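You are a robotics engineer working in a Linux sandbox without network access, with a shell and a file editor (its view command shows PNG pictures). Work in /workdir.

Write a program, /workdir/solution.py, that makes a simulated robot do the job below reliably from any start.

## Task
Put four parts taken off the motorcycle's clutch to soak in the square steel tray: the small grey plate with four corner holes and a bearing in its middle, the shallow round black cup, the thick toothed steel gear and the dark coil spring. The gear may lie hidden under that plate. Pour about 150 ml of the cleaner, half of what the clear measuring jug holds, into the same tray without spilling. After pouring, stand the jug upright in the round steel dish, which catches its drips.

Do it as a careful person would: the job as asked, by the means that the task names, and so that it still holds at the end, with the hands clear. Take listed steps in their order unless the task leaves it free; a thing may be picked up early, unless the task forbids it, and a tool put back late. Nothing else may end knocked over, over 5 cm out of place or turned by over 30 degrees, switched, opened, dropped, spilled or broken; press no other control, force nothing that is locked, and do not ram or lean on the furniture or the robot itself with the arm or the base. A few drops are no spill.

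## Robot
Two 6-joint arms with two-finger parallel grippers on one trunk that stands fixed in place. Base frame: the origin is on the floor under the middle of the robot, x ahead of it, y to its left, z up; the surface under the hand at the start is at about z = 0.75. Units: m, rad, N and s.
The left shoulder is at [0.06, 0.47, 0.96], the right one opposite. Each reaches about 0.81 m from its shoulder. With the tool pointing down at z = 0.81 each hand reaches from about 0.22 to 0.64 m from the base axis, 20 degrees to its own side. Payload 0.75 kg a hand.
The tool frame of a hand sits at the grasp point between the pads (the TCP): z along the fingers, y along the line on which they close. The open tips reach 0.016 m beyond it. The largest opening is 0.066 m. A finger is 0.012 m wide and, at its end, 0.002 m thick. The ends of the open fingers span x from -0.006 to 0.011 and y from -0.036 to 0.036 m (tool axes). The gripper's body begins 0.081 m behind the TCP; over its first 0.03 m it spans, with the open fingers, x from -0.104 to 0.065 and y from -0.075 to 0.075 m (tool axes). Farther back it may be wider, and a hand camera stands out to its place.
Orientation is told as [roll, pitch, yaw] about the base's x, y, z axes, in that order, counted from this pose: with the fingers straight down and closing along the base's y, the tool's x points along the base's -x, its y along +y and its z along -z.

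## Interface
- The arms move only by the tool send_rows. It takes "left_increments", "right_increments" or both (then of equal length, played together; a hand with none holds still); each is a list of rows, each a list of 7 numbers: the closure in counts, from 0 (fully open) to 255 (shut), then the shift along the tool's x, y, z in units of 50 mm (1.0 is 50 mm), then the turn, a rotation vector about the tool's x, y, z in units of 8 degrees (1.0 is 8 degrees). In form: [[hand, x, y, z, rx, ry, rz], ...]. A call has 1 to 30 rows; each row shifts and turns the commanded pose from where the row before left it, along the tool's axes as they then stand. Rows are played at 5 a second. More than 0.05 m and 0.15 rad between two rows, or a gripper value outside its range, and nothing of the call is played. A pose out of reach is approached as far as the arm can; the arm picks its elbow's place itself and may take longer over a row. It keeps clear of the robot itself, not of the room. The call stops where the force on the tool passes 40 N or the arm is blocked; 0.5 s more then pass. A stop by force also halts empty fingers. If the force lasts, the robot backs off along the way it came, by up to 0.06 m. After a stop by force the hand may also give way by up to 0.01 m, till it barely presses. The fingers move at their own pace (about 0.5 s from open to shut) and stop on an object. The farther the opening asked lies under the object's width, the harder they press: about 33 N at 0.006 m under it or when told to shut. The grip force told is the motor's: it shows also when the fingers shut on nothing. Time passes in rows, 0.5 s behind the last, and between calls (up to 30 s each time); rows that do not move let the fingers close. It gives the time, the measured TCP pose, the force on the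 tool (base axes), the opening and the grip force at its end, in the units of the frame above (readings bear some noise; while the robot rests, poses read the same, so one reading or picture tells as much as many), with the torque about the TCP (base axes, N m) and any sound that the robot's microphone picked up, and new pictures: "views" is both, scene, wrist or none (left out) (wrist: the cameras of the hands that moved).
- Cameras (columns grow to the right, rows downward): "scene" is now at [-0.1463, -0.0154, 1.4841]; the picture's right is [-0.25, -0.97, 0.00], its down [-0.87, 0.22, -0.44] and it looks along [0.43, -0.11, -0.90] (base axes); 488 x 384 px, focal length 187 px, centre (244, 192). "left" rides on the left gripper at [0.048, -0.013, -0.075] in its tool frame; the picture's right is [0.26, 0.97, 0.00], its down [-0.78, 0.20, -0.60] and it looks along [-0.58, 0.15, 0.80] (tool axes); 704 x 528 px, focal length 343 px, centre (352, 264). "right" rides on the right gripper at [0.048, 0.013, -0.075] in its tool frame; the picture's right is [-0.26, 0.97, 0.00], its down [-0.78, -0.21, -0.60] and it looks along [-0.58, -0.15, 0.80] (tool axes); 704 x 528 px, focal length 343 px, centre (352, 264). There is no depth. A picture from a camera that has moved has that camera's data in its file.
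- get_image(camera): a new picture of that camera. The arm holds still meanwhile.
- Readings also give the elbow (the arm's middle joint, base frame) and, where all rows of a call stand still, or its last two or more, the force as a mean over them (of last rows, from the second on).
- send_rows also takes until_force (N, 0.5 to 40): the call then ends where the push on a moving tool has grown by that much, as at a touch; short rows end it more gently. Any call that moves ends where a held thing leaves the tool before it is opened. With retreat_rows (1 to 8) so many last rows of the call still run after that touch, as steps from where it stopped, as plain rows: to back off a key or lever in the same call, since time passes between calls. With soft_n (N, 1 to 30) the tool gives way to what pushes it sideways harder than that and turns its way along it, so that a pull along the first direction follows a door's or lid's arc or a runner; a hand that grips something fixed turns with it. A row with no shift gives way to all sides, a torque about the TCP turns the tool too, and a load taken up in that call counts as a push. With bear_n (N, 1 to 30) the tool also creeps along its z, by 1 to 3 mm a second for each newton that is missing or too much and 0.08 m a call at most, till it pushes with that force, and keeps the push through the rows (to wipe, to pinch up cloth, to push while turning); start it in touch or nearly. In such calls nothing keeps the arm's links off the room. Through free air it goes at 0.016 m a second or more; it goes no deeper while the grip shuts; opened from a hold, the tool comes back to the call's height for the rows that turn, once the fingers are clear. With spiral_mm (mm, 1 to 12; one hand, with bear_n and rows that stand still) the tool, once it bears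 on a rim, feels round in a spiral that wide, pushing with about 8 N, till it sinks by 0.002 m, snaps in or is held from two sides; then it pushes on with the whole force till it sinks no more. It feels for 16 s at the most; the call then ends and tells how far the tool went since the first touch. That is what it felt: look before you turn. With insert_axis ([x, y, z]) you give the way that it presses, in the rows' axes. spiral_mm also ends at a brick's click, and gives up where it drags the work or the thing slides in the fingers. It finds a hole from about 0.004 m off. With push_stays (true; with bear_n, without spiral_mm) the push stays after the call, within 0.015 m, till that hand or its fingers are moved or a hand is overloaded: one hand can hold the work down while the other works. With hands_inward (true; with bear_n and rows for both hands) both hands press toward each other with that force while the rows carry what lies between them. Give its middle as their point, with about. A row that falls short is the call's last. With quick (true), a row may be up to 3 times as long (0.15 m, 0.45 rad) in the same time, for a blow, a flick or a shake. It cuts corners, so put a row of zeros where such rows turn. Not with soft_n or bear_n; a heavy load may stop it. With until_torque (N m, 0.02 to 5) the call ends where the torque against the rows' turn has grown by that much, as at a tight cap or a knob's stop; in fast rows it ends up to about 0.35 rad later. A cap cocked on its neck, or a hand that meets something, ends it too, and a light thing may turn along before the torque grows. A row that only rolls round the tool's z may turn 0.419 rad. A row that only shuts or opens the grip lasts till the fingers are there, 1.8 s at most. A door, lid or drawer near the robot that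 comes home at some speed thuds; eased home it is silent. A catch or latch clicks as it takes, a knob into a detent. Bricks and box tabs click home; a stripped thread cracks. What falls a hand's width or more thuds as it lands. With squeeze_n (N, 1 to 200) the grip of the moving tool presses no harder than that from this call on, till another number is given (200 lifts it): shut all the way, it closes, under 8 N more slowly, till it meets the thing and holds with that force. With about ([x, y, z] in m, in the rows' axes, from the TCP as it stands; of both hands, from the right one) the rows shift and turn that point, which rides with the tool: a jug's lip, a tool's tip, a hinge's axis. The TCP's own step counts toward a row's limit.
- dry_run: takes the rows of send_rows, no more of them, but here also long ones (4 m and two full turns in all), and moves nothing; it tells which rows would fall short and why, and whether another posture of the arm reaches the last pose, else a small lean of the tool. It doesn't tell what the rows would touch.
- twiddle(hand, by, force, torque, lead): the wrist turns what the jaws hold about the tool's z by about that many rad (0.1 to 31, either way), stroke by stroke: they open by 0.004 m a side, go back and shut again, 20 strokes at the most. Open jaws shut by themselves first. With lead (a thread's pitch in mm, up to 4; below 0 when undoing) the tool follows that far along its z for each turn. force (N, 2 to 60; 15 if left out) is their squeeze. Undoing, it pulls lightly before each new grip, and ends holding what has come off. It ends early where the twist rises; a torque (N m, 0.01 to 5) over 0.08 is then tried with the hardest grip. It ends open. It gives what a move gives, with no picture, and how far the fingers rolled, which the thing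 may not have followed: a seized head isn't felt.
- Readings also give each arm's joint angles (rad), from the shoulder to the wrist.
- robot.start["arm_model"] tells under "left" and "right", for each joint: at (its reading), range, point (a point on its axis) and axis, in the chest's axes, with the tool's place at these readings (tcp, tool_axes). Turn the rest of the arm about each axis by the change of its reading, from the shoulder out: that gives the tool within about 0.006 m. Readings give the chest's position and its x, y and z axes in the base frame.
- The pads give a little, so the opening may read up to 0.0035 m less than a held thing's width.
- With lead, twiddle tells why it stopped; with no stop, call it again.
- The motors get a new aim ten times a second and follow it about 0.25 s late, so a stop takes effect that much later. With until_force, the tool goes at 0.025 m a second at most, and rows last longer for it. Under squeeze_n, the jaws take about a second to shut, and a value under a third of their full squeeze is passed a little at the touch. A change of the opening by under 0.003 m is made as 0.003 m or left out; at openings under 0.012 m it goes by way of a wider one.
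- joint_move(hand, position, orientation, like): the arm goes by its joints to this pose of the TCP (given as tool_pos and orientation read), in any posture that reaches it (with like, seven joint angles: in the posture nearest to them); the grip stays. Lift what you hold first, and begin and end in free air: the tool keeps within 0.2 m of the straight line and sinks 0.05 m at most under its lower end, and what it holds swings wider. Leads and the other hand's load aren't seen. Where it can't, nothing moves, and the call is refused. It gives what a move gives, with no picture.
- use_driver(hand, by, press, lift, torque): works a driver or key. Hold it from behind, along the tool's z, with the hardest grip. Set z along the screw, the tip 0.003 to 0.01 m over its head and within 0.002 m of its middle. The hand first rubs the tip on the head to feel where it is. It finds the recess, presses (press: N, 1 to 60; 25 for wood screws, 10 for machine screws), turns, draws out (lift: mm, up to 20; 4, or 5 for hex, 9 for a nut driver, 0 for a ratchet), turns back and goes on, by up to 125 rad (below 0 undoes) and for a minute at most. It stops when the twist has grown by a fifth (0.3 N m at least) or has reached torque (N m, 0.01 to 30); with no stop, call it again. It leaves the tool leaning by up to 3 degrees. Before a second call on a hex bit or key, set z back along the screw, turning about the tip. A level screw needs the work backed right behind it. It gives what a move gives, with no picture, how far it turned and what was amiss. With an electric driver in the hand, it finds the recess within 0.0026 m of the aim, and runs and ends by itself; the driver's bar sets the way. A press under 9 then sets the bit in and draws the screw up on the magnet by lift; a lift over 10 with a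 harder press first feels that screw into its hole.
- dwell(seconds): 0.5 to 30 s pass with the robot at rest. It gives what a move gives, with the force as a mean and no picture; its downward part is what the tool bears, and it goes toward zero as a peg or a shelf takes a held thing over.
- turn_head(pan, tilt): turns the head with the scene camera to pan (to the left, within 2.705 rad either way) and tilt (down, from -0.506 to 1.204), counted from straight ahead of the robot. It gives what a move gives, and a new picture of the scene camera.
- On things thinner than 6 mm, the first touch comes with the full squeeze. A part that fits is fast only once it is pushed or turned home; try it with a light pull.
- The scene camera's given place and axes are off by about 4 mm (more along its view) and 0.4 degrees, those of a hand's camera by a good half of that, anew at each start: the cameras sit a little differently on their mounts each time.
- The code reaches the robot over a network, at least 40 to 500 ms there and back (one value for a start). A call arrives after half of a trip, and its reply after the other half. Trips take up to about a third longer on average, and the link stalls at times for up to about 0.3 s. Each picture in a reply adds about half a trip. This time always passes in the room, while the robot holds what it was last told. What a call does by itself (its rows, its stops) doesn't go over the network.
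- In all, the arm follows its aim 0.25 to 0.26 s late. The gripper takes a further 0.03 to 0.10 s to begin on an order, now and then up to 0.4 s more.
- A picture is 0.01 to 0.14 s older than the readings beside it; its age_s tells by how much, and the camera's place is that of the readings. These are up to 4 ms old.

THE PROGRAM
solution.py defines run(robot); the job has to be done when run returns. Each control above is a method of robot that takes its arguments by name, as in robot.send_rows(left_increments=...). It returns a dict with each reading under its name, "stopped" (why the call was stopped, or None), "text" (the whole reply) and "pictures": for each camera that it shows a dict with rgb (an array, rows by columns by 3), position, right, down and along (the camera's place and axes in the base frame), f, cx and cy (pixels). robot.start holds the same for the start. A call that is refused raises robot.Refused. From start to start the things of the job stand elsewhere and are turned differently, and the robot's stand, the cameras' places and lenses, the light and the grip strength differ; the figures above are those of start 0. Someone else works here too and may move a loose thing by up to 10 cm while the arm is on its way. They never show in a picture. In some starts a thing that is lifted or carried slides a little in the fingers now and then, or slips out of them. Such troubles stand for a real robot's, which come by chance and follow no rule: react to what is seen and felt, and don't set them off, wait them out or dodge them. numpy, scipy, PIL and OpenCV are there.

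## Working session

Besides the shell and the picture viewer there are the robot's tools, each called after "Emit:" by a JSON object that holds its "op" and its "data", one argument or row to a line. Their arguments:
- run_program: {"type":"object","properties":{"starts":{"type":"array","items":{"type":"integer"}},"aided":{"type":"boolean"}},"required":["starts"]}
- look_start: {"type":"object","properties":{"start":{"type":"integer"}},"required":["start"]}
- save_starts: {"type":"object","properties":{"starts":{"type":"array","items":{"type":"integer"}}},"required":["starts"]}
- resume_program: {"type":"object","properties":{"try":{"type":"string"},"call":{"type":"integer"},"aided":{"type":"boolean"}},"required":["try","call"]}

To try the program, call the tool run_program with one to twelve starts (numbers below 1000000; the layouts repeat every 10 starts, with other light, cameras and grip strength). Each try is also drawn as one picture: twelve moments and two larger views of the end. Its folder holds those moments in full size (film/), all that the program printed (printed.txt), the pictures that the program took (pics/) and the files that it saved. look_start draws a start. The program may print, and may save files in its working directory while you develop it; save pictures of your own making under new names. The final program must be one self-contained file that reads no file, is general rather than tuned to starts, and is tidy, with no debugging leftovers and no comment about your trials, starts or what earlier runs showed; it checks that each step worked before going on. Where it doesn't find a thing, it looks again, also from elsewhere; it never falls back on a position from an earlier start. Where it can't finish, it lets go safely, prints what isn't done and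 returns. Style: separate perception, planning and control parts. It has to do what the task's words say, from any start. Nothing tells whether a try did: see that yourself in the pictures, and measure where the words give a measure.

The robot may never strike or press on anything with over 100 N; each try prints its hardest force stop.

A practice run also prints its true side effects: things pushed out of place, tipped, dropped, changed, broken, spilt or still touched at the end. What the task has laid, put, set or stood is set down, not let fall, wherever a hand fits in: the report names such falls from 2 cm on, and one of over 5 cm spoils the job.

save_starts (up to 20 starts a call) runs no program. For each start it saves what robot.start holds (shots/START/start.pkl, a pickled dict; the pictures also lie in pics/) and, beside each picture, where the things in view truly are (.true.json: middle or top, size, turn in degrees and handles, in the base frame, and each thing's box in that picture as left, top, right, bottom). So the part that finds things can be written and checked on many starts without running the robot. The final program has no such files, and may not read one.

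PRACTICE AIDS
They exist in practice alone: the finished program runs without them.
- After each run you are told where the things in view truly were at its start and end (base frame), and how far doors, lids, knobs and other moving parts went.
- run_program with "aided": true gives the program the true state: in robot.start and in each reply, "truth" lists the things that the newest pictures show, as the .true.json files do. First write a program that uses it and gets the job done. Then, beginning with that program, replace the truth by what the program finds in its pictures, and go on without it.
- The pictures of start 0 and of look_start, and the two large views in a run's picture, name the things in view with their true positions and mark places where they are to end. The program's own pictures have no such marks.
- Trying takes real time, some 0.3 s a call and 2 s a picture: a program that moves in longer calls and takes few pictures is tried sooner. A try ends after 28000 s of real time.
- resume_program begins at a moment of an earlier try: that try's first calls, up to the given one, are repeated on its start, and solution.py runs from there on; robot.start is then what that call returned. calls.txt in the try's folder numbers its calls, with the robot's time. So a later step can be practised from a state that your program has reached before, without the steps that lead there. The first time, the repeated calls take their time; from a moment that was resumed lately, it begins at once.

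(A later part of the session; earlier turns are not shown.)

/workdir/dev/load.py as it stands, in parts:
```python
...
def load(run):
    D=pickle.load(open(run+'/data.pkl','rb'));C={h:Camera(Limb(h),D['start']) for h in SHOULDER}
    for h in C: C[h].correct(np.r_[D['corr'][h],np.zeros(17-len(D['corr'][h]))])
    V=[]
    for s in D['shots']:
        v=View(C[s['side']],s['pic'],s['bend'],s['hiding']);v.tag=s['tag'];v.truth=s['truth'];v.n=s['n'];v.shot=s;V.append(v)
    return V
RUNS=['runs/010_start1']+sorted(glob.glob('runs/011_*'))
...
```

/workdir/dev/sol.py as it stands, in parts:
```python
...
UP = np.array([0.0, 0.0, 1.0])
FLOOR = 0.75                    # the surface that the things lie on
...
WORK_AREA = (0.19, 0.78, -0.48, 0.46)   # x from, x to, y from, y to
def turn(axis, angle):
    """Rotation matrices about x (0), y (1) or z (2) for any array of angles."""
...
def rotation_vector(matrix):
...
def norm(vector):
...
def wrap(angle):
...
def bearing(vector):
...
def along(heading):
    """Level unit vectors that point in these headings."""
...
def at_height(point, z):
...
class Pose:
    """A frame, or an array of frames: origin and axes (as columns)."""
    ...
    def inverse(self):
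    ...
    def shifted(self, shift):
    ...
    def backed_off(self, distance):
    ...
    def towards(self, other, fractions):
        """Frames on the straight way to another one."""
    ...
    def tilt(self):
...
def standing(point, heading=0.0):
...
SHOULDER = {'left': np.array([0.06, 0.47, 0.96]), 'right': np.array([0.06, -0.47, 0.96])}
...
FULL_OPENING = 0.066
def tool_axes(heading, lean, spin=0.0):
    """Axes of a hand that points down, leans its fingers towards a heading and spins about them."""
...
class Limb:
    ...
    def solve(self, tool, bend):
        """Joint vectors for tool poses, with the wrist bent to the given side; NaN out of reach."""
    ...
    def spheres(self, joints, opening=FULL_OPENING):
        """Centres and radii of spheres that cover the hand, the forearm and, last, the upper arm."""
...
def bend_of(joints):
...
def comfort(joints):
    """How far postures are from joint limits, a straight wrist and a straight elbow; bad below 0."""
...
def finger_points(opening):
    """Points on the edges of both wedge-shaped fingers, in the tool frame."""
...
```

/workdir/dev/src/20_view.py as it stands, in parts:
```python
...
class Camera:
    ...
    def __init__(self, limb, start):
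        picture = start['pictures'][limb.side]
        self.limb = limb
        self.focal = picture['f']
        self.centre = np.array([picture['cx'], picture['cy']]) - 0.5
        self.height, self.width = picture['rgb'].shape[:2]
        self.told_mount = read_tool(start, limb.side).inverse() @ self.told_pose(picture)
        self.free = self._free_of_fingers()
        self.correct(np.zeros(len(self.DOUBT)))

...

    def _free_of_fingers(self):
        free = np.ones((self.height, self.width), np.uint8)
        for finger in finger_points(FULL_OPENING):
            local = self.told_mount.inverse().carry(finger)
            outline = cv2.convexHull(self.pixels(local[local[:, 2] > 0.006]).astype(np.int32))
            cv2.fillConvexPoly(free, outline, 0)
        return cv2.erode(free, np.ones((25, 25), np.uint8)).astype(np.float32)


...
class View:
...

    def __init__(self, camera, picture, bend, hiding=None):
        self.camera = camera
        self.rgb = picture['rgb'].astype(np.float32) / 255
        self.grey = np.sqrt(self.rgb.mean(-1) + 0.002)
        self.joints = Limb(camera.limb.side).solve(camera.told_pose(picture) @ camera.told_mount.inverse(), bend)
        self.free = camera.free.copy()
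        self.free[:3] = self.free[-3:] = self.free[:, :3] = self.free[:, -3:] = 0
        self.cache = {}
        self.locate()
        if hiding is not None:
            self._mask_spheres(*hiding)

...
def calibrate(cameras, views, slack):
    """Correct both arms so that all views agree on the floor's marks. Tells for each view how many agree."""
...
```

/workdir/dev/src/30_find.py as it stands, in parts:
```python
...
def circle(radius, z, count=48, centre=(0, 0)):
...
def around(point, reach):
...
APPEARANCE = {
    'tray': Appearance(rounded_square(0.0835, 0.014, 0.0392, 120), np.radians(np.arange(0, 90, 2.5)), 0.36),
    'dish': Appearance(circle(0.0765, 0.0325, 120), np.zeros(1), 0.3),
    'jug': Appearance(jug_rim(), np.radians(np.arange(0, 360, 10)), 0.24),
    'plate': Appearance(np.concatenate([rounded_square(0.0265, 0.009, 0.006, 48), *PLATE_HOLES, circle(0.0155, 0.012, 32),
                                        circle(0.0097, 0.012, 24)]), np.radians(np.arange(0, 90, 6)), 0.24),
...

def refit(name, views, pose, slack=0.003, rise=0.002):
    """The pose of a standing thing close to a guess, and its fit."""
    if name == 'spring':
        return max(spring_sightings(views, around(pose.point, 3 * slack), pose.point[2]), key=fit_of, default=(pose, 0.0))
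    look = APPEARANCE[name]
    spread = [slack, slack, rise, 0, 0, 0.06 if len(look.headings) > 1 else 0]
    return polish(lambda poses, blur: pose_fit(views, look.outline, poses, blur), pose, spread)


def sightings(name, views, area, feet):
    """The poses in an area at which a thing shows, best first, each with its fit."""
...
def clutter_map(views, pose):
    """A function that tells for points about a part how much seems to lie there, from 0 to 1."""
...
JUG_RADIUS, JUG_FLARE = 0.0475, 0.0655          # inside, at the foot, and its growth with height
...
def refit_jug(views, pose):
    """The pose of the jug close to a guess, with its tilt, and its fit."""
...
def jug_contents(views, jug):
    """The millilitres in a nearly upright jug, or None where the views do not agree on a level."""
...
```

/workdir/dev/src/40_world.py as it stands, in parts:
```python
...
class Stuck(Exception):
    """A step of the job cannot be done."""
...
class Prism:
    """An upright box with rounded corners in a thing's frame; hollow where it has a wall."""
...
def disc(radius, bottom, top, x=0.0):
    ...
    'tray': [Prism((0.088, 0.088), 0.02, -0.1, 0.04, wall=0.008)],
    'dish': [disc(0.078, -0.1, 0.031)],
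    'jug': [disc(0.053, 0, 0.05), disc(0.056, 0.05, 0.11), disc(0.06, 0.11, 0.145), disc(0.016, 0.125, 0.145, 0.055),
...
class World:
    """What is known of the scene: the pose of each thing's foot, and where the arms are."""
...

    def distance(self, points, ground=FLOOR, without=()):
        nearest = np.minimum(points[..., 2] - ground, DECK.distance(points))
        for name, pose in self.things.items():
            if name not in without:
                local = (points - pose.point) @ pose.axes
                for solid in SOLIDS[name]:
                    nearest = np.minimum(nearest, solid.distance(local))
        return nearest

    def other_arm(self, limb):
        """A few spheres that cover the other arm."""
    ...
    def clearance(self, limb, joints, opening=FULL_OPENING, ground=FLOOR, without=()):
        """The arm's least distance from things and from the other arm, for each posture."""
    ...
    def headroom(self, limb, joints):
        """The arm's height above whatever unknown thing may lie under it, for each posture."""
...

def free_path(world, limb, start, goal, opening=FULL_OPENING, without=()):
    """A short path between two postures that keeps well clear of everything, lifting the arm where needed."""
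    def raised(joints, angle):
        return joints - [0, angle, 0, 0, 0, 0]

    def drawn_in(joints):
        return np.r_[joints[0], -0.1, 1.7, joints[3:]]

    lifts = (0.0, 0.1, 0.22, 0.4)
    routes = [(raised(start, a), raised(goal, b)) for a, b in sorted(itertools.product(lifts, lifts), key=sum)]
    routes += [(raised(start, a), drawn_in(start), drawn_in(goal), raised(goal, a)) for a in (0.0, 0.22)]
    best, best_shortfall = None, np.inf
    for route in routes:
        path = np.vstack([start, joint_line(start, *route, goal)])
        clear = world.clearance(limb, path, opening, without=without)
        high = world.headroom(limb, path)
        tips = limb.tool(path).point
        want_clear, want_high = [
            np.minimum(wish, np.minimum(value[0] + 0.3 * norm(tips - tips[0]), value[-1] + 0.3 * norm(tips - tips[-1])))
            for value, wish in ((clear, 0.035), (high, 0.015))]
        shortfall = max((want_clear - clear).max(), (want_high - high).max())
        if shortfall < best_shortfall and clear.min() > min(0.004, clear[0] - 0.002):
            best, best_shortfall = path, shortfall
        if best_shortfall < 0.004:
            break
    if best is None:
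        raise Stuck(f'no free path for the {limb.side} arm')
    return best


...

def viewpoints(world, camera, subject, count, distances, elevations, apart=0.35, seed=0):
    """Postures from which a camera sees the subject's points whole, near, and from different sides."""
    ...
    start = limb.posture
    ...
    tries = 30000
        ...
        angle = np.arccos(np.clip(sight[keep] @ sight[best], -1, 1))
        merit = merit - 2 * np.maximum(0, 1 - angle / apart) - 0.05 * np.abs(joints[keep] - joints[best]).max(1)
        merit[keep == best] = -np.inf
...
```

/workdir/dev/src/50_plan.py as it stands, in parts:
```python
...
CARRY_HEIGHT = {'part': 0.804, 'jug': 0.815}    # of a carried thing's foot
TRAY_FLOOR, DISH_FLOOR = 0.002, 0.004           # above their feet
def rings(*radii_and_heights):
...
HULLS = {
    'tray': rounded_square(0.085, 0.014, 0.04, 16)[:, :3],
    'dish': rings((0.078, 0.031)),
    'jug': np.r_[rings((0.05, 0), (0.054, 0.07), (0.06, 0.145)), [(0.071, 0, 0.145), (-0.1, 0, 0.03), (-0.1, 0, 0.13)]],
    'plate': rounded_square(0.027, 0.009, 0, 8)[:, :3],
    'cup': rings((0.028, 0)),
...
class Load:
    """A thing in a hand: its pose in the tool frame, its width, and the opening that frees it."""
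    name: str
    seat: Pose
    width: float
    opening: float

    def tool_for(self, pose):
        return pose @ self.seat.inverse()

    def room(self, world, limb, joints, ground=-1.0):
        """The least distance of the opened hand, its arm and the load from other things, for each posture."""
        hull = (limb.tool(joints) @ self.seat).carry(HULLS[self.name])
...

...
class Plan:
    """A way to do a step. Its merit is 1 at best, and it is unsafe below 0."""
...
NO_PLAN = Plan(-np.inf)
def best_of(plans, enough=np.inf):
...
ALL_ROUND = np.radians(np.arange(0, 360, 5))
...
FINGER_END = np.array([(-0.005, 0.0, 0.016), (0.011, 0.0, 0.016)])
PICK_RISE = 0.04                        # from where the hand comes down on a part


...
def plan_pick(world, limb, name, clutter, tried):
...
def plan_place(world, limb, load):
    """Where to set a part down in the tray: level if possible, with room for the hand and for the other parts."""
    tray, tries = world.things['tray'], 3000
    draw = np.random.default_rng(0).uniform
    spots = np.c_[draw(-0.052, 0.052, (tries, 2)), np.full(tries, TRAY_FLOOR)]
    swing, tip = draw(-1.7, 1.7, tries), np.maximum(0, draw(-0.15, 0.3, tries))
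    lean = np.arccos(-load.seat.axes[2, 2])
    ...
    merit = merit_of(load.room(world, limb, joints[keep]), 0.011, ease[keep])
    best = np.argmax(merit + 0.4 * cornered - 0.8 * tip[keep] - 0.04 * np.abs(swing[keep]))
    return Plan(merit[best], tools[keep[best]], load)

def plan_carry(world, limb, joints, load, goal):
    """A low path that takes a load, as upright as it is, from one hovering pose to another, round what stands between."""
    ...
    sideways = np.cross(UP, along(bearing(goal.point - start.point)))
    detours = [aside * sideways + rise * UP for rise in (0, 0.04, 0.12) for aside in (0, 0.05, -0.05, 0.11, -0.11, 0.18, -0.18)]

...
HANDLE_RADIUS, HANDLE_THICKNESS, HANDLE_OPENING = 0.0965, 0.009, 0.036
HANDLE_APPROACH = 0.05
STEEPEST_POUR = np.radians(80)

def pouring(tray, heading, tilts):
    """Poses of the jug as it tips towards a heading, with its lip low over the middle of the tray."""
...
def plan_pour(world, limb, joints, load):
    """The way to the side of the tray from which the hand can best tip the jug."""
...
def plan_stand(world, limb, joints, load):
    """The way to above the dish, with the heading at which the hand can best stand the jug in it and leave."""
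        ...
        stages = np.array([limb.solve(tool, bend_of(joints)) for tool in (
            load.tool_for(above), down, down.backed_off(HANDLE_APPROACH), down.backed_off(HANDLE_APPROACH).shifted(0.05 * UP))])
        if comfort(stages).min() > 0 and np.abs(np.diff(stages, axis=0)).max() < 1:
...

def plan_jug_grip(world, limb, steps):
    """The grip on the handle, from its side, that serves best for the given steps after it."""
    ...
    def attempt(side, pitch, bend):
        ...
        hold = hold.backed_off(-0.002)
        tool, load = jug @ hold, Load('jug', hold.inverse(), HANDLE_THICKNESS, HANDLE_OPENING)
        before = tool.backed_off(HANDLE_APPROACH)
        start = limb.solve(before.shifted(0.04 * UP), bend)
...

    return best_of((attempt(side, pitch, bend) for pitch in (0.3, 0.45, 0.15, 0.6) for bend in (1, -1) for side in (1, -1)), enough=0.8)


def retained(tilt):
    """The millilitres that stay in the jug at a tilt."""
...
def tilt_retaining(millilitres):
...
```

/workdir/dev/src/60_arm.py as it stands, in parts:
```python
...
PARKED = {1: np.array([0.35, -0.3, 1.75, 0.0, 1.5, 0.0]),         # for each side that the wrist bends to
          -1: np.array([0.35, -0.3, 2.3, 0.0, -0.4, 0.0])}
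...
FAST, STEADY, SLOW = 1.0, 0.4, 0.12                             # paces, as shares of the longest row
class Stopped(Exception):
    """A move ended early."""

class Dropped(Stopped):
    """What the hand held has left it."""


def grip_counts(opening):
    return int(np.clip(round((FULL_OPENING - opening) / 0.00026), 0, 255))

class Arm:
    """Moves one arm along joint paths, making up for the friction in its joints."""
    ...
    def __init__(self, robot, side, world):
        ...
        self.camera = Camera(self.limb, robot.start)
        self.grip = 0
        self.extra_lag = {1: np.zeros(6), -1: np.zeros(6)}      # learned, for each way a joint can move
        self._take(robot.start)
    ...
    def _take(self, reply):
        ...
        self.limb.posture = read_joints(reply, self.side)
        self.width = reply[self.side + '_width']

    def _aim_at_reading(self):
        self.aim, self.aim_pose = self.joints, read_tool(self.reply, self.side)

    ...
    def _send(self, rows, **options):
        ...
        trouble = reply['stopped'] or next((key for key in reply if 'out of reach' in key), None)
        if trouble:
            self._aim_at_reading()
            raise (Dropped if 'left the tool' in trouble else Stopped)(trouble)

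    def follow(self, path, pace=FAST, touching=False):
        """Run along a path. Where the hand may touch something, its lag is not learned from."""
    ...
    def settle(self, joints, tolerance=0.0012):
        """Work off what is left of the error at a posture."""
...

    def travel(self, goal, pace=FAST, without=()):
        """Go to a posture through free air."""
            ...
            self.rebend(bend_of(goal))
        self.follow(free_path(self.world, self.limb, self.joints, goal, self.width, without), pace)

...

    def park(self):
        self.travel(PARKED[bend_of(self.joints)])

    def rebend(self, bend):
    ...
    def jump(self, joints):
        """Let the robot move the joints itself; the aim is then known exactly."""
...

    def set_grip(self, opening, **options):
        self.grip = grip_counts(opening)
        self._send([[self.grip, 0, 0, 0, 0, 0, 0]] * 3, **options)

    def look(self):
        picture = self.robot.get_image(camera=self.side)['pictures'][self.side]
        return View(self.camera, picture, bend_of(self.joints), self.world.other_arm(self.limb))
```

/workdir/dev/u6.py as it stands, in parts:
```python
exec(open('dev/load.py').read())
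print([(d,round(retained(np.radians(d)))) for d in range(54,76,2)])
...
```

```bash
cd /workdir; python - <<'E'
p='dev/src/50_plan.py';s=open(p).read()
s=s.replace('''    """A thing in a hand: its pose in the tool frame, its width, and the opening that frees it."""
    name: str
    seat: Pose
    width: float
    opening: float
''','''    """A thing in a hand: its pose in the tool frame, its width, and the opening that frees it."""
    name: str
    seat: Pose
    width: float
    opening: float
    by_handle: bool = False

    def stand_off(self, tool):
        """From where the hand comes to the thing, and to where it leaves it."""
        return tool.backed_off(0.05) if self.by_handle else tool.shifted(0.045 * UP)
''')
s=s.replace("PICK_RISE = 0.04                        # from where the hand comes down on a part\n","")
s=s.replace("HANDLE_APPROACH = 0.05\n","TURNING_LIFT = 0.02\n")
s=s.replace("down.backed_off(HANDLE_APPROACH), down.backed_off(HANDLE_APPROACH).shifted","load.stand_off(down), load.stand_off(down).shifted")
s=s.replace("tool.backed_off(HANDLE_APPROACH)","load.stand_off(tool)").replace("HANDLE_THICKNESS, HANDLE_OPENING)\n        before","HANDLE_THICKNESS, HANDLE_OPENING, by_handle=True)\n        before")
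s=s.replace('''    spots = np.c_[draw(-0.052, 0.052, (tries, 2)), np.full(tries, TRAY_FLOOR)]
''','''    spots = np.c_[np.sign(draw(-1, 1, (tries, 2))) * (0.048 - 0.048 * draw(0, 1, (tries, 2)) ** 3), np.full(tries, TRAY_FLOOR)]
''').replace("0.4 * cornered","1.2 * cornered").replace("tries = world.things['tray'], 3000","tries = world.things['tray'], 4000").replace("draw(-1.7, 1.7, tries)","draw(-2.2, 2.2, tries)")
s=s.replace("def plan_jug_grip(world, limb, steps):","def plan_jug_grip(world, limb, steps, pitches=(0.3, 0.45, 0.15, 0.6), bends=(1, -1)):")
s=s.replace("for pitch in (0.3, 0.45, 0.15, 0.6) for bend in (1, -1) for side","for pitch in pitches for bend in bends for side")
s=s.replace('''def retained(tilt):''','''def handy_heading(world, limb, steps):
    """The heading to which the jug should be turned where it stands, for its handle to serve best."""
    jug = world.things['jug']
    merits = []
    for heading in ALL_ROUND[::3]:
        world.things['jug'] = standing(jug.point, heading)
        merits.append(max(plan_jug_grip(world, limb, steps, (0.3,), (1,)).merit, -1))
    world.things['jug'] = jug
    return ALL_ROUND[::3][np.argmax(merits + 0.2 * (np.roll(merits, 1) + np.roll(merits, -1)))]


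def plan_rim_grip(world, limb, heading):
    """The grip on the jug's wall, from above, with which the hand can turn the jug to a heading."""
    jug = world.things['jug']
    lifted, goal = jug.shifted(TURNING_LIFT * UP), standing(jug.point + TURNING_LIFT * UP, heading)

    def attempt(place, lean, flip):
        wall = Pose(np.array([0.0567, 0, 0.131]), turn(1, JUG_FLARE) @ tool_axes(np.pi / 2, lean, flip))
        load = Load('jug', (standing(np.zeros(3), place) @ wall).inverse(), 0.002, 0.032)
        ends = [load.tool_for(pose) for pose in (lifted, goal)]
        stages = np.array([limb.solve(tool, 1) for tool in ends + [load.stand_off(tool) for tool in ends]])
        if comfort(stages).min() < 0.05:
            return NO_PLAN
        return Plan(plan_carry(world, limb, stages[0], load, goal, (0,), (0,)).merit - 0.4 * abs(lean), load.tool_for(jug), load)

    return best_of((attempt(place, lean, flip) for lean in (0, 0.3, -0.3) for flip in (0, np.pi)
                    for place in np.radians([90, -90, 120, -120, 60, -60, 145, -145])), enough=0.9)


def retained(tilt):''')
s=s.replace("def plan_carry(world, limb, joints, load, goal):","def plan_carry(world, limb, joints, load, goal, rises=(0, 0.04, 0.12), asides=(0, 0.05, -0.05, 0.11, -0.11, 0.18, -0.18)):")
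s=s.replace("for rise in (0, 0.04, 0.12) for aside in (0, 0.05, -0.05, 0.11, -0.11, 0.18, -0.18)]","for rise in rises for aside in asides]")
open(p,'w').write(s)

p='dev/src/30_find.py';s=open(p).read()
s=s.replace("def refit(name, views, pose, slack=0.003, rise=0.002):","def refit(name, views, pose, slack=0.003):").replace("[slack, slack, rise, 0, 0,","[slack, slack, 0.002 if len(views) > 1 else 0, 0, 0,").replace("circle(0.0765, 0.0325, 120)","circle(0.0765, 0.0315, 120)")
open(p,'w').write(s)
p='dev/src/40_world.py';s=open(p).read()
s=s.replace("'dish': [disc(0.078, -0.1, 0.031)],","'dish': [Prism((0.078, 0.078), 0.078, -0.1, 0.031, wall=0.016)],")
open(p,'w').write(s)
p='dev/src/20_view.py';s=open(p).read()
s=s.replace("self.free = self._free_of_fingers()","self.free = self.free_of_fingers(FULL_OPENING)").replace("def _free_of_fingers(self):","def free_of_fingers(self, opening):").replace("for finger in finger_points(FULL_OPENING):","for finger in finger_points(opening):")
s=s.replace("def __init__(self, camera, picture, bend, hiding=None):","def __init__(self, camera, picture, bend, opening, hiding):").replace("self.free = camera.free.copy()","self.free = camera.free_of_fingers(opening)").replace("        if hiding is not None:\n            self._mask_spheres","        self._mask_spheres")
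open(p,'w').write(s)
p='dev/src/60_arm.py';s=open(p).read()
s=s.replace("bend_of(self.joints), self.world.other_arm(self.limb))","bend_of(self.joints), self.width, self.world.other_arm(self.limb))")
s=s.replace('''        self.grip = grip_counts(opening)
        self._send([[self.grip, 0, 0, 0, 0, 0, 0]] * 3, **options)''','''        if grip_counts(opening) != self.grip:
            self.grip = grip_counts(opening)
            self._send([[self.grip, 0, 0, 0, 0, 0, 0]] * 3)''').replace("def set_grip(self, opening, **options):","def set_grip(self, opening):")
s=s.replace('''    def look(self):''','''    def wait(self, seconds):
        self._take(self.robot.dwell(seconds=seconds))

    def look(self):''')
open(p,'w').write(s)
p='dev/load.py';s=open(p).read()
s=s.replace("s['bend'],s['hiding'])","s['bend'],s.get('width',.066),s['hiding'])");open(p,'w').write(s)
E
cat > dev/src/70_job.py <<'E'

# ======================================================================================
# Control: the job
# ======================================================================================

PARTS = ('plate', 'cup', 'gear', 'spring')
TO_POUR = 150.0     # ml

# Postures, the same for both arms, whose pictures cover the work area from many sides.
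SURVEY = np.array([
    [0.57, 0.0, 1.92, 0.06, 1.5, 0.09], [0.12, 0.43, 1.31, 0.76, 1.77, 0.75], [0.82, 0.26, 1.58, 0.72, 0.57, 2.21],
    [1.24, 0.8, 0.65, -0.27, 1.89, -0.45], [1.11, 0.57, 1.21, -0.73, 1.7, -1.86], [1.46, 0.35, 1.35, -0.88, 1.22, -2.79],
    [1.26, 0.05, 1.79, -0.83, 0.71, -1.84]])


@dataclass(frozen=True)
class Sight:
    """How to look at a thing: what has to be in the picture, and from how far and how steeply."""
    subject: np.ndarray
    distances: tuple
    elevations: tuple


SIGHTS = {
    **{name: Sight(rings((0.055, 0.01)), (0.15, 0.36), (0.75, 1.6)) for name in PARTS},
    'tray': Sight(rings((0.11, 0.04)), (0.2, 0.5), (0.6, 1.6)),
    'dish': Sight(rings((0.09, 0.03)), (0.2, 0.5), (0.5, 1.6)),
    'jug': Sight(rings((0.06, 0), (0.075, 0.145)), (0.2, 0.45), (0.25, 0.75)),
}


class Lookout:
    """Keeps the picture of the world up to date, with the cameras of the free hands."""

    def __init__(self, world, arms):
        self.world, self.arms = world, arms

    def free_arms(self):
        return [arm for arm in self.arms if arm.load is None]

    def overview(self):
        views = []
        for arm in self.free_arms():
            arm.set_grip(FULL_OPENING)
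            for posture in SURVEY:
                arm.travel(posture)
                views.append(arm.look())
            arm.park()
        return views

    def survey(self):
        """Calibrate the arms and find all things."""
        views = []
        for _ in range(2):
            views += self.overview()
            if np.median(calibrate([arm.camera for arm in self.arms], views, 0.09)) > 50:
                break
        for name in ('tray', 'dish', 'jug', 'plate', 'cup', 'spring'):
            self.search(name, views, WORK_AREA)
        plate = self.world.things.get('plate')
        if plate is not None and plate.point[2] > FLOOR + 0.011:
            self.world.things['gear'] = standing(plate.point - 0.015 * UP)

    def search(self, name, views, area):
        """Note where a thing shows best, leaving out what is known to be something else."""
        feet = (FLOOR + 0.002, FLOOR + 0.017) if name in ('plate', 'cup', 'gear') else (FLOOR,)
        for pose, _ in sightings(name, views, area, feet):
            if name not in PARTS or self.world.distance(pose.point + 0.007 * UP, -1.0, (name, 'gear' * (name == 'plate'))) > 0.002:
                self.world.put(name, pose)
                return True
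        return False

    def close_views(self, name, count, arm=None, seed=0):
        """Pictures of a thing from several sides, by the given hand or the nearest free one."""
        sight, pose = SIGHTS[name], self.world.things[name]
        arm = arm or min(self.free_arms(), key=lambda free: norm(pose.point - free.limb.base.point))
        for other in self.free_arms():
            if other is not arm:
                other.park()
        arm.set_grip(FULL_OPENING)
        views = []
        for posture in viewpoints(self.world, arm.camera, pose.carry(sight.subject), count, sight.distances, sight.elevations, seed):
            arm.travel(posture)
            views.append(arm.look())
        return views

    def locate(self, name):
        """Find a thing from close by: about where it was last seen, or else anywhere. Gives the pictures of it."""
        for seed in range(4):
            last = self.world.things.get(name)
            views = [] if last is None else self.close_views(name, 3, seed=seed)
            if views and self.search(name, views, around(last.point, 0.13)):
                if norm(self.world.things[name].point - last.point) < 0.025:
                    return views
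            elif not self.search(name, self.overview(), WORK_AREA) and seed:
                break
        raise Stuck(f'the {name} is not to be seen')

    def unmoved(self, name, views):
        """The pose at which the pictures show a thing, if it is still where it was."""
        last = self.world.things[name]
        pose, fit = refit(name, views, last) if views else (last, 0.0)
        return pose if fit > APPEARANCE[name].least_fit and norm(pose.point - last.point) < 0.01 else None

    def watch(self, name, worker):
        """Whether a thing is still where it was, as the other hand sees it."""
        watcher, = (arm for arm in self.arms if arm is not worker)
        sight, pose = SIGHTS[name], self.world.things[name]
        views = []
        for posture in viewpoints(self.world, watcher.camera, pose.carry(sight.subject), 2, sight.distances, sight.elevations):
            watcher.travel(posture)
            views.append(watcher.look())
            if self.unmoved(name, views):
                break
        watcher.park()
        return self.unmoved(name, views) is not None

    def gauge(self, holder):
        """See how the jug sits in the hand. Gives the millilitres in it, if they can be read."""
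        for seed in range(3):
            views = self.close_views('jug', 3, seed=seed)
            pose, fit = refit_jug(views, self.world.things['jug']) if views else (None, 0.0)
            if fit > 0.16:
                holder.load = replace(holder.load, seat=holder.tool.inverse() @ pose)
                self.world.things['jug'] = pose
                return jug_contents(views, pose)
        raise Stuck('the jug is not to be seen in the hand')


class Job:
    """The steps of the job. Each can be begun again after a mishap, and goes on from what it then finds."""

    def __init__(self, robot):
        self.robot, self.world = robot, World()
        self.arms = [Arm(robot, side, self.world) for side in SHOULDER]
        self.lookout = Lookout(self.world, self.arms)
        self.origin = None          # from where the thing in the hand was taken
        self.failed_headings = {name: [] for name in PARTS}
        self.jug_filling = None     # ml before the pour
        self.tilt_error = 0.0       # by how much the jug has to tip farther than reckoned

    @property
    def holder(self):
        return next((arm for arm in self.arms if arm.load), None)

    def prepare(self):
        for arm in self.arms:
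            arm.jump(PARKED[1])
        self.lookout.survey()

    # ---- taking and setting down

    def take(self, arm, plan):
        """Come up to a thing, see that it is still there, and close the fingers on it."""
        load, name = plan.load, plan.load.name
        for other in self.arms:
            if other is not arm:
                other.park()
        before = load.stand_off(plan.tool)
        arm.set_grip(FULL_OPENING if name in PARTS else load.opening)
        arm.travel(arm.limb.solve(before.shifted(0.04 * load.by_handle * UP + 0.01 * UP), plan.bend))
        arm.settle(arm.glide(before))
        if name in PARTS:
            seen = self.lookout.unmoved(name, [arm.look()])
        else:
            seen = self.lookout.watch(name, arm) and self.world.things[name]
        if not seen:
            raise Stuck(f'the {name} has been moved')
        tool = plan.tool.shifted(seen.point - self.world.things[name].point)
        self.world.things[name] = self.origin = tool @ load.seat
        arm.set_grip(load.opening)
        arm.settle(arm.glide(tool.towards(load.stand_off(tool), [0.4])[0]))
        arm.glide(tool, pace=SLOW, touching=True)
        if norm(arm.tool.point - tool.point) < 0.007:
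            arm.set_grip(0)
            if -0.007 < arm.width - load.width < 0.005 and (arm.width > 0.002 or load.width < 0.004):
                arm.load = load
                return
        self.let_go(arm, load)
        if name in PARTS:
            self.failed_headings[name].append(bearing(tool.axes[:, 2]))
        raise Stuck(f'the fingers missed the {name}')

    def lift(self, arm, height):
        """Raise the load straight up, to a height of its foot."""
        arm.glide(arm.tool.shifted((height - self.world.things[arm.load.name].point[2]) * UP), pace=SLOW * 2)

    def set_down(self, arm, tool):
        """Lower the load till the hand is at a pose, open the fingers and leave."""
        arm.settle(arm.glide(tool.shifted(0.02 * UP)), 0.002)
        arm.glide(tool, pace=SLOW, touching=True)
        self.let_go(arm, arm.load)

    def let_go(self, arm, load):
        arm.load = None
        arm.set_grip(load.opening)
        clear = load.stand_off(arm.tool)
        arm.glide(clear, clear.shifted((0.05 if load.by_handle else 0.015) * UP), pace=SLOW * 2, touching=True)

    # ---- the parts

    def lies_in_tray(self, name):
        spot = self.world.things['tray'].inverse() @ self.world.things[name]
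        return np.abs(spot.point[:2]).max() < 0.078

    def soak(self, name):
        if self.holder is None:
            if 'tray' not in self.world.things:
                self.lookout.locate('tray')
            views = self.lookout.locate(name)
            if self.lies_in_tray(name):
                return
            self.take(*self.choose_pick(name, views))
        self.place_part(self.holder)
        self.lookout.locate(name)
        if not self.lies_in_tray(name):
            raise Stuck(f'the {name} is not in the tray')

    def choose_pick(self, name, views):
        """The hand for a part, and its plan: the nearer hand, unless it cannot take the part or put it in the tray."""
        part = self.world.things[name]
        clutter = clutter_map(views, part)
        for arm in sorted(self.arms, key=lambda arm: norm(self.world.things['tray'].point + part.point - 2 * arm.limb.base.point)):
            with self.world.parked(arm.limb):
                plan = plan_pick(self.world, arm.limb, name, clutter, self.failed_headings[name])
                if plan.load and plan_place(self.world, arm.limb, plan.load).merit > 0:
                    return arm, plan
        raise Stuck(f'no hand can bring the {name} to the tray')

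    def place_part(self, arm):
        self.lift(arm, CARRY_HEIGHT['part'])
        for _ in range(3):
            plan = plan_place(self.world, arm.limb, arm.load)
            if plan.merit <= 0:
                raise Stuck(f'no room for the {arm.load.name} in the tray')
            self.carry_over(arm, plan.tool @ arm.load.seat, CARRY_HEIGHT['part'])
            if self.lookout.watch('tray', arm):
                return self.set_down(arm, plan.tool)
            self.lookout.locate('tray')
            self.park_free_arms()
        raise Stuck('the tray does not stay in its place')

    def carry_over(self, arm, pose, height):
        """Bring the load to hover over a pose, with its lowest point at a height."""
        lowest = pose.carry(HULLS[arm.load.name])[:, 2].min()
        self.carry(arm, plan_carry(self.world, arm.limb, arm.joints, arm.load, pose.shifted((height - lowest) * UP)))

    def carry(self, arm, plan):
        if plan.merit <= 0:
            raise Stuck(f'no free way for the {arm.load.name}')
        arm.follow(plan.path, STEADY)

    def park_free_arms(self):
        for arm in self.lookout.free_arms():
            arm.park()

    # ---- the jug

    def take_jug(self, steps):
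        """Lift the jug by its handle, after turning it if the handle is in no good place for the steps to come."""
        for name in ('tray', 'dish'):
            self.lookout.locate(name)
        for turns in range(3):
            views = self.lookout.locate('jug')
            if self.jug_filling is None:
                self.jug_filling = jug_contents(views, self.world.things['jug'])
            self.park_free_arms()
            arm = min(self.arms, key=lambda arm: norm(self.world.things['dish'].point - arm.limb.base.point))
            plan = plan_jug_grip(self.world, arm.limb, steps)
            if plan.merit > (0 if turns else 0.5):
                self.take(arm, plan)
                self.lift(arm, CARRY_HEIGHT['jug'])
                return
            self.turn_jug(handy_heading(self.world, arm.limb, steps))
        raise Stuck('no grip on the handle serves')

    def turn_jug(self, heading):
        arm, plan = max(((arm, plan_rim_grip(self.world, arm.limb, heading)) for arm in self.arms), key=lambda pair: pair[1].merit)
        if plan.merit <= 0:
            raise Stuck('the jug cannot be turned')
        self.take(arm, plan)
        goal = standing(self.origin.point, heading)
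        self.lift(arm, goal.point[2] + TURNING_LIFT)
        self.carry_over(arm, goal, goal.point[2] + TURNING_LIFT)
        self.set_down(arm, arm.load.tool_for(goal))

    def pour(self):
        """Pour in portions, reading the jug between them, till the amount is reached."""
        if self.holder is None:
            self.take_jug((plan_pour, plan_stand))
        arm = self.holder
        self.lookout.gauge(arm)
        tipped = None
        for portion in range(8):
            if tipped is None:
                self.park_free_arms()
                self.carry(arm, plan_pour(self.world, arm.limb, arm.joints, arm.load))
            contents = self.lookout.gauge(arm)
            if contents is None:
                raise Stuck('the level in the jug cannot be read')
            self.jug_filling = self.jug_filling or contents
            missing = TO_POUR - (self.jug_filling - contents)
            if missing < 9:
                return
            if tipped is not None:
                self.tilt_error = tipped - tilt_retaining(contents)
            if not self.lookout.watch('tray', arm):
                self.lookout.locate('tray')
                tipped = None
                continue
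            tipped = tilt_retaining(contents - (missing - 35 if missing > 90 else missing)) + self.tilt_error
            self.tip(arm, min(tipped, STEEPEST_POUR), tilt_retaining(contents) - 0.12)
        raise Stuck('the amount was not reached')

    def tip(self, arm, tilt, dry_tilt):
        """Tip the jug over the tray, slowly from where it may begin to flow, and right it again."""
        heading = self.world.things['jug'].heading()

        def sweep(start, end, pace):
            poses = pouring(self.world.things['tray'], heading, np.linspace(start, end, 8))
            arm.glide(*(arm.load.tool_for(poses[i]) for i in range(8)), pace=pace)

        sweep(0, dry_tilt, STEADY)
        sweep(dry_tilt, tilt, SLOW)
        arm.wait(5)
        sweep(tilt, 0, STEADY)

    def stand_jug(self):
        if self.holder is None:
            if self.stands_in_dish():
                return
            self.take_jug((plan_stand,))
            self.lookout.gauge(self.holder)
        arm = self.holder
        for _ in range(3):
            self.park_free_arms()
            self.carry(arm, plan_stand(self.world, arm.limb, arm.joints, arm.load))
            self.lookout.gauge(arm)
            if self.lookout.watch('dish', arm):
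                goal = standing(self.world.things['dish'].point + (DISH_FLOOR - 0.002) * UP, self.world.things['jug'].heading())
                arm.glide(arm.load.tool_for(standing(at_height(goal.point, CARRY_HEIGHT['jug'] - 0.01), goal.heading())))
                self.set_down(arm, arm.load.tool_for(goal))
                break
            self.lookout.locate('dish')
        if self.holder or not self.stands_in_dish():
            raise Stuck('the jug does not stand in the dish')

    def stands_in_dish(self):
        views = self.lookout.locate('jug')
        jug, _ = refit_jug(views, self.world.things['jug'])
        if not self.lookout.unmoved('dish', views):
            self.lookout.locate('dish')
        return norm((jug.point - self.world.things['dish'].point)[:2]) < 0.02 and jug.tilt() < 0.08

    # ---- mishaps

    def persist(self, step, *arguments, tries=5):
        """Do a step, beginning it again after each mishap. Tells whether it was done."""
        for _ in range(tries):
            try:
                step(*arguments)
                return True
            except (Stuck, Stopped, self.robot.Refused) as trouble:
                print(f'{step.__name__} {" ".join(arguments)}: {trouble}')
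                self.safely(self.draw_back)
        self.safely(self.put_back)
        return False

    def safely(self, step):
        try:
            step()
        except (Stuck, Stopped, self.robot.Refused) as trouble:
            print(f'{step.__name__}: {trouble}')

    def draw_back(self):
        """Get the free hands up and out of the way."""
        for arm in self.lookout.free_arms():
            if self.world.headroom(arm.limb, arm.joints) < 0:
                arm.glide(arm.tool.shifted(0.04 * UP), touching=True)
            arm.park()

    def put_back(self):
        """Set down what is still held, where it was taken from."""
        arm = self.holder
        if arm:
            self.carry_over(arm, self.origin, CARRY_HEIGHT['jug'])
            self.set_down(arm, arm.load.tool_for(self.origin))


def run(robot):
    job = Job(robot)
    if not job.persist(job.prepare, tries=2):
        print('Not done: everything; the arms could not look over the work area.')
        return
    undone = [f'the {name} is not in the tray' for name in PARTS if not job.persist(job.soak, name)]
    if not job.persist(job.pour):
        undone.append('the cleaner is not poured')
    if not job.persist(job.stand_jug):
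        undone.append('the jug is not in the dish')
    job.safely(job.park_free_arms)
    print('Not done: ' + '; '.join(undone) if undone else 'Done.')
E
python - <<'E'
p='/workdir/dev/src/60_arm.py';s=open(p).read()
s=s.replace("        self.grip = 0\n","        self.grip, self.load = 0, None\n")
s=s.replace('''        self.width = reply[self.side + '_width']
''','''        self.width = reply[self.side + '_width']
        if self.load:
            self.world.things[self.load.name] = self.tool @ self.load.seat
''')
s=s.replace('''        if trouble:
            self._aim_at_reading()
            raise (Dropped if 'left the tool' in trouble else Stopped)(trouble)
''','''        if self.load and ('left the tool' in (trouble or '') or self.width < self.load.width - 0.008):
            trouble, self.load = f'the {self.load.name} has left the hand', None
        if trouble:
            self._aim_at_reading()
            raise Stopped(trouble)
''').replace('''class Dropped(Stopped):
    """What the hand held has left it."""


''','')
s=s.replace('''    def park(self):
        self.travel(PARKED[bend_of(self.joints)])''','''    def park(self):
        if np.abs(self.joints - PARKED[1]).max() > 0.1:
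            self.travel(PARKED[1])''')
s=s.replace('''    def travel(self, goal, pace=FAST, without=()):''','''    def travel(self, goal):''').replace("self.width, without), pace)","self.width))")
open(p,'w').write(s)
p='/workdir/dev/src/40_world.py';s=open(p).read()
s=s.replace('''    def distance(self, points, ground=FLOOR, without=()):''','''    def put(self, name, pose):
        """Note a thing's pose. What lies in the tray goes with it."""
        if name == 'tray' and name in self.things:
            last = self.things[name]
            pose = standing(pose.point, last.heading() + wrap(4 * (pose.heading() - last.heading())) / 4)
            for inside in filter(self.in_tray, set(self.things) - {name}):
                self.things[inside] = pose @ last.inverse() @ self.things[inside]
        self.things[name] = pose

    def in_tray(self, name):
        spot = (self.things['tray'].inverse() @ self.things[name]).point
        return np.abs(spot[:2]).max() < 0.078 and spot[2] < 0.03

    def distance(self, points, ground=FLOOR, without=()):''')
s=s.replace("opening=FULL_OPENING, without=()):\n    \"\"\"A short path","opening):\n    \"\"\"A short path").replace("world.clearance(limb, path, opening, without=without)","world.clearance(limb, path, opening)")
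s=s.replace("elevations, apart=0.35, seed=0):","elevations, seed=0):").replace("angle / apart","angle / 0.35")
open(p,'w').write(s)
p='/workdir/dev/src/70_job.py';s=open(p).read()
a=s.index("    def lies_in_tray");b=s.index("    def soak")
s=(s[:a]+s[b:]).replace("self.lies_in_tray","self.world.in_tray")
s=s.replace('''            with self.world.parked(arm.limb):
                plan = plan_pick(self.world, arm.limb, name, clutter, self.failed_headings[name])
                if plan.load and plan_place(self.world, arm.limb, plan.load).merit > 0:
                    return arm, plan
''','''            self.park_free_arms(but=arm)
            plan = plan_pick(self.world, arm.limb, name, clutter, self.failed_headings[name])
            if plan.load and plan_place(self.world, arm.limb, plan.load).merit > 0:
                return arm, plan
''').replace('''    def park_free_arms(self):
        for arm in self.lookout.free_arms():
            arm.park()''','''    def park_free_arms(self, but=None):
        for arm in self.lookout.free_arms():
            if arm is not but:
                arm.park()''').replace('''        for other in self.arms:
            if other is not arm:
                other.park()
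        before''','''        before''')
open(p,'w').write(s)
E
cat > dev/devlog.py <<'E'

import pickle,time,traceback
np.set_printoptions(suppress=True,precision=4,linewidth=200)
LOG=[]
def log(*a): LOG.append(' '.join(str(x) for x in a))
class Spy:
    def __init__(s,robot): s.r=robot;s.start=robot.start;s.Refused=robot.Refused;s.n=0;s.truth={};s.t=0;s.last=robot.start;s.note(robot.start)
    def note(s,r):
        s.t=r.get('time_s',s.t)
        if 'left_tool_pos' in r: s.hands=np.round([r['left_tool_pos'],r['right_tool_pos']],2).tolist()
        for t in r.get('truth') or []:
            o=s.truth.get(t['name'])
            if o and 'centre' in o and 'centre' in t and norm(np.subtract(o['centre'],t['centre']))>.0035: log('   ~',t['name'],o['centre'],'@',o['n'],'->',t['centre'],'@',s.n,'yaw',t.get('yaw'),'tilt',t.get('tilt'))
            s.truth[t['name']]=dict(t,n=s.n)
    def __getattr__(s,name):
        def f(**kw):
            r=getattr(s.r,name)(**kw);s.n+=1;s.note(r);s.last=r
            if r.get('stopped'): log('   STOP',s.n,r['stopped'])
            if r.get('sound') or 'sound' in r.get('text','').lower(): log('   SOUND',s.n,[l for l in r['text'].split('\n') if 'sound' in l.lower()])
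            return r
        return f
NAMES={'plate':'clutch lifter plate','tray':'steel soaking tray','cup':'oil spinner cup','gear':'primary drive gear','spring':'used clutch spring','jug':'measuring jug','dish':'steel bolt dish'}
def true_pose(T,k):
    t=T[NAMES[k]];c=np.array(t['centre']);c[2]=t['foot_top_z'][0];a=np.radians(t['yaw'])
    if k=='jug': return standing(c-.0155*along(np.array(a)),a+np.pi)
    if k=='plate': return standing(c,a+np.pi/4)
    if k=='spring': return standing(at_height(c,t['centre'][2]-.009),a+np.pi/2)
    return standing(c,a)
SHOTS=[];TAG=[''];SPY=[];JOB=[]
def hd(t): return '%s h%.0f l%.2f'%(t.point.round(3),np.degrees(bearing(t.axes[:,2])),np.arccos(-t.axes[2,2]))
def ps(p): return '%s y%.0f t%.1f'%(p.point.round(4),np.degrees(p.heading()),np.degrees(p.tilt()))
def show(x):
    if isinstance(x,Arm): return x.side
    if isinstance(x,Plan): return 'Plan(%.2f %s)'%(x.merit,hd(x.tool) if x.tool else '')
    if isinstance(x,Pose): return ps(x)
    if isinstance(x,(float,np.floating)): return '%.3f'%x
    if isinstance(x,tuple) and len(x)==2 and isinstance(x[0],Pose): return ps(x[0])+' f%.2f'%x[1]
    if isinstance(x,list) and x and isinstance(x[0],View): return 'V%d+%d'%(getattr(x[0],'i',-1),len(x))
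    if isinstance(x,list) and x and isinstance(x[0],tuple): return '; '.join(show(y) for y in x[:3])
    if isinstance(x,(str,bool,int)) or x is None: return str(x)
    return ''
def traced(f,tag=False,after=None):
    def g(*a,**k):
        n=SPY[0].n if SPY else 0;t=time.process_time();head=f.__name__+' '+' '.join(filter(None,map(show,a)))
        if tag: TAG.append(f.__name__+':'+next((x for x in a if isinstance(x,str)),''));log('>',n,'%.0fs'%SPY[0].t,head)
        try: r=f(*a,**k)
        finally:
            if tag: TAG.pop()
        if not tag or after: log('  ',SPY[0].n if SPY else 0,head if not tag else f.__name__,'=',show(r),after(*a) if after else '','(%.0fs)'%(time.process_time()-t) if time.process_time()-t>3 and not tag else '')
        return r
    g.__name__=f.__name__
    return g
def instrument():
    G=globals()
    for k in ('plan_pick','plan_place','sightings','refit_jug','jug_contents','handy_heading'): G[k]=traced(G[k])
    for k in ('locate','watch','gauge','overview'): setattr(Lookout,k,traced(getattr(Lookout,k),True))
    for k in ('soak','take','turn_jug','pour','tip','stand_jug','set_down','carry','lift'): setattr(Job,k,traced(getattr(Job,k),True))
    un=Lookout.unmoved
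    def unmoved(s,name,views):
        if views: p,f=refit(name,views,s.world.things[name]);log('   unmoved',name,show(views),'f%.2f'%f,((p.point-s.world.things[name].point)*1e3).round(1))
        return un(s,name,views)
    Lookout.unmoved=unmoved
    gl=Arm.glide
    def glide(s,*goals,**k):
        r=gl(s,*goals,**k)
        if k.get('touching') or s.load: log('   glide',s.robot.n,s.side,'err',((s.tool.point-goals[-1].point)*1e3).round(1),np.degrees(rotation_vector(s.tool.axes@goals[-1].axes.T)).round(1),'w%.4f'%s.width)
        return r
    Arm.glide=glide
    sg=Arm.set_grip
    def set_grip(s,o):
        sg(s,o)
        if o==0: log('   shut',s.robot.n,s.side,'w%.4f'%s.width,'F',s.reply[s.side+'_grasp_force'])
    Arm.set_grip=set_grip
    lk=Arm.look
    def look(s):
        v=lk(s);v.i=len(SHOTS);SHOTS.append(dict(side=s.side,pic=s.robot.last['pictures'][s.side],bend=bend_of(s.joints),width=s.width,hiding=s.world.other_arm(s.limb),truth=dict(s.robot.truth),n=s.robot.n,tag=TAG[-1],postures={h:l.posture for h,l in s.world.limbs.items()},things=dict((k,(p.point,p.axes)) for k,p in s.world.things.items())));return v
    Arm.look=look
    ji=Job.__init__
    def init(s,r): ji(s,r);JOB.append(s)
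    Job.__init__=init
def dump(robot):
    open('log.txt','w').write('\n'.join(LOG)+'\n')
    pickle.dump(dict(start=robot.start,shots=SHOTS,corr={a.side:a.camera.correction for a in JOB[0].arms}),open('data.pkl','wb'))
E
cat > dev/x2.py <<'E'
_run=run
def run(robot):
    robot=Spy(robot);SPY.append(robot);instrument()
    try: _run(robot)
    except Exception: print(traceback.format_exc()[-700:])
    finally: dump(robot)
E
dev/build.sh dev/devlog.py dev/x2.py
cat > dev/u7.py <<'E'
exec(open('dev/load.py').read())
W=World()
for h in SHOULDER: W.limbs[h].posture=PARKED[1]
L=W.limbs['left'];q=PARKED[1]
for g in list(SURVEY)+[PARKED[1]]:
    P=free_path(W,L,q,g,.066);c,r=L.spheres(P);print(round((c[...,2]-r)[:,:-7].min(),3),end=' ');q=g
for run in (RUNS[4],RUNS[7]):
    D=pickle.load(open(run+'/data.pkl','rb'))
    W.things={k:true_pose(D['shots'][-1]['truth'],k) for k in ('jug','tray','dish')};t=time.time()
    h=handy_heading(W,W.limbs['right'],(plan_pour,plan_stand));print(np.degrees(h),time.time()-t,[show(plan_rim_grip(W,l,h)) for l in W.limbs.values()],time.time()-t)
    W.things['jug']=standing(W.things['jug'].point,h);print(show(plan_jug_grip(W,W.limbs['right'],(plan_pour,plan_stand))))
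E
python dev/u7.py; python dev/u6.py | grep -v jug | cut -c1-250 | head -5
```

```text
0.949 0.949 0.988 0.948 0.949 0.949 1.02 1.024 119.99999999999999 1.5085017681121826 ['Plan(0.82 [ 0.248 -0.073  0.881] h-37 l0.31)', 'Plan(0.94 [ 0.347 -0.025  0.881] h-169 l0.07)'] 1.5591967105865479
Plan(0.49 [ 0.341 -0.119  0.849] h30 l1.27)
119.99999999999999 1.3424806594848633 ['Plan(0.95 [0.327 0.065 0.881] h-126 l0.07)', 'Plan(0.95 [0.237 0.02  0.881] h-1 l0.07)'] 1.3647339344024658
Plan(0.62 [ 0.343 -0.064  0.849] h30 l1.27)
[(54, 414), (56, 368), (58, 323), (60, 281), (62, 240), (64, 202), (66, 167), (68, 134), (70, 104), (72, 77), (74, 53)]
_start1 | pl 0.32 -7/0.54 > 1.00 48/0.54 [-33. -40.] c0.98 | cu 0.69 -10/0.38 > 1.00 -19/0.24 [39. 19.] c1.00 | ge 0.50 -35/0.50 > 0.46 -72/0.50 [-27.  44.] c0.99 | sp 0.95 -172/0.10 > 0.96 -105/0.10 [ 33. -48.] c0.98 6.2s
_start0 | pl 0.07 -27/0.70 > 0.89 -82/0.70 [38. 40.] c0.68 | cu 0.44 -15/0.62 > 1.00 20/0.62 [-37.  28.] c0.99 | ge 0.28 -35/0.74 > 1.00 -165/0.64 [ 31. -30.] c0.95 | sp 0.94 8/0.10 > 0.76 -30/0.10 [-36. -41.] c0.99 6.2s
_start2 | pl 0.29 -17/0.50 > 1.00 39/0.50 [35. 29.] c0.98 | cu 0.65 -10/0.46 > 1.00 -112/0.46 [-19. -40.] c0.96 | ge 0.49 -35/0.50 > 0.46 -108/0.25 [-27.  41.] c0.89 | sp 0.94 -172/0.10 > 0.73 -19/0.10 [ 41. -35.] c0.95 5.8s
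_start3 | pl 0.12 -22/0.66 > 1.00 -141/0.63 [ 37. -33.] c0.89 | cu 0.49 -10/0.62 > 0.96 16/0.62 [-27.  39.] c0.99 | ge 0.32 -35/0.66 > 0.27 -72/0.66 [48. 35.] c0.33 | sp 0.94 -8/0.10 > 1.00 -12/0.10 [-30. -48.] c1.00 5.4s
```

Emit:
{"op": "run_program", "data": {
  "starts": [0],
  "aided": true
}}

```text
start 0: the program ran to its end; ended at 713 s after 294 calls; force stops 0; side effects: none; picture: runs/012_start0/film.png
truly, at the start (base frame, m): clutch lifter plate middle [0.632, 0.066, 0.774], turned -112.0 degrees; steel soaking tray middle [0.343, 0.172, 0.77], turned -124.0 degrees; oil spinner cup middle [0.585, 0.044, 0.76], turned -90.0 degrees; primary drive gear middle [0.639, 0.079, 0.76], turned -90.0 degrees; used clutch spring middle [0.572, 0.2, 0.759], turned -90.0 degrees; measuring jug middle [0.389, -0.1, 0.822], turned -90.0 degrees; steel bolt dish middle [0.562, -0.216, 0.766], turned -173.0 degrees; wire brush middle [0.265, -0.27, 0.77], turned 88.0 degrees; blue plastic scraper middle [0.374, -0.244, 0.761], turned 85.0 degrees; black side panel middle [0.653, 0.051, 0.762], turned -90.0 degrees; clutch flange bolt middle [0.667, 0.034, 0.757], turned 75.0 degrees; socket extension bar middle [0.644, 0.252, 0.763], turned -90.0 degrees; small washer middle [0.683, -0.225, 0.751], turned -90.0 degrees; clutch flange bolt middle [0.683, 0.045, 0.757], turned 64.0 degrees
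truly, at the end (base frame, m): clutch lifter plate middle [0.4, 0.17, 0.76], turned -67.0 degrees; steel soaking tray middle [0.343, 0.172, 0.77], turned -124.0 degrees; oil spinner cup middle [0.3, 0.154, 0.761], turned 126.0 degrees; primary drive gear middle [0.342, 0.218, 0.761], turned 18.0 degrees; measuring jug middle [0.552, -0.225, 0.826], turned -118.0 degrees; steel bolt dish middle [0.562, -0.216, 0.766], turned -173.0 degrees; blue plastic scraper middle [0.374, -0.244, 0.761], turned 85.0 degrees; wire brush middle [0.265, -0.27, 0.77], turned 88.0 degrees; oily grey rag middle [0.29, -0.55, 0.758], its own corners [[0.351, -0.473, 0.751], [0.385, -0.562, 0.751], [0.261, -0.656, 0.751], [0.201, -0.539, 0.749]], 72% lying open; low round stool middle [0.566, 0.553, 0.833], turned -90.0 degrees; new friction plate middle [0.515, -0.498, 0.76], turned -57.0 degrees; new friction plate middle [0.515, -0.497, 0.757], turned -68.0 degrees; new friction plate middle [0.515, -0.496, 0.754], turned -79.0 degrees; new friction plate middle [0.515, -0.495, 0.751], turned -90.0 degrees
stand_jug : the jug does not stand in the dish
Done.
```

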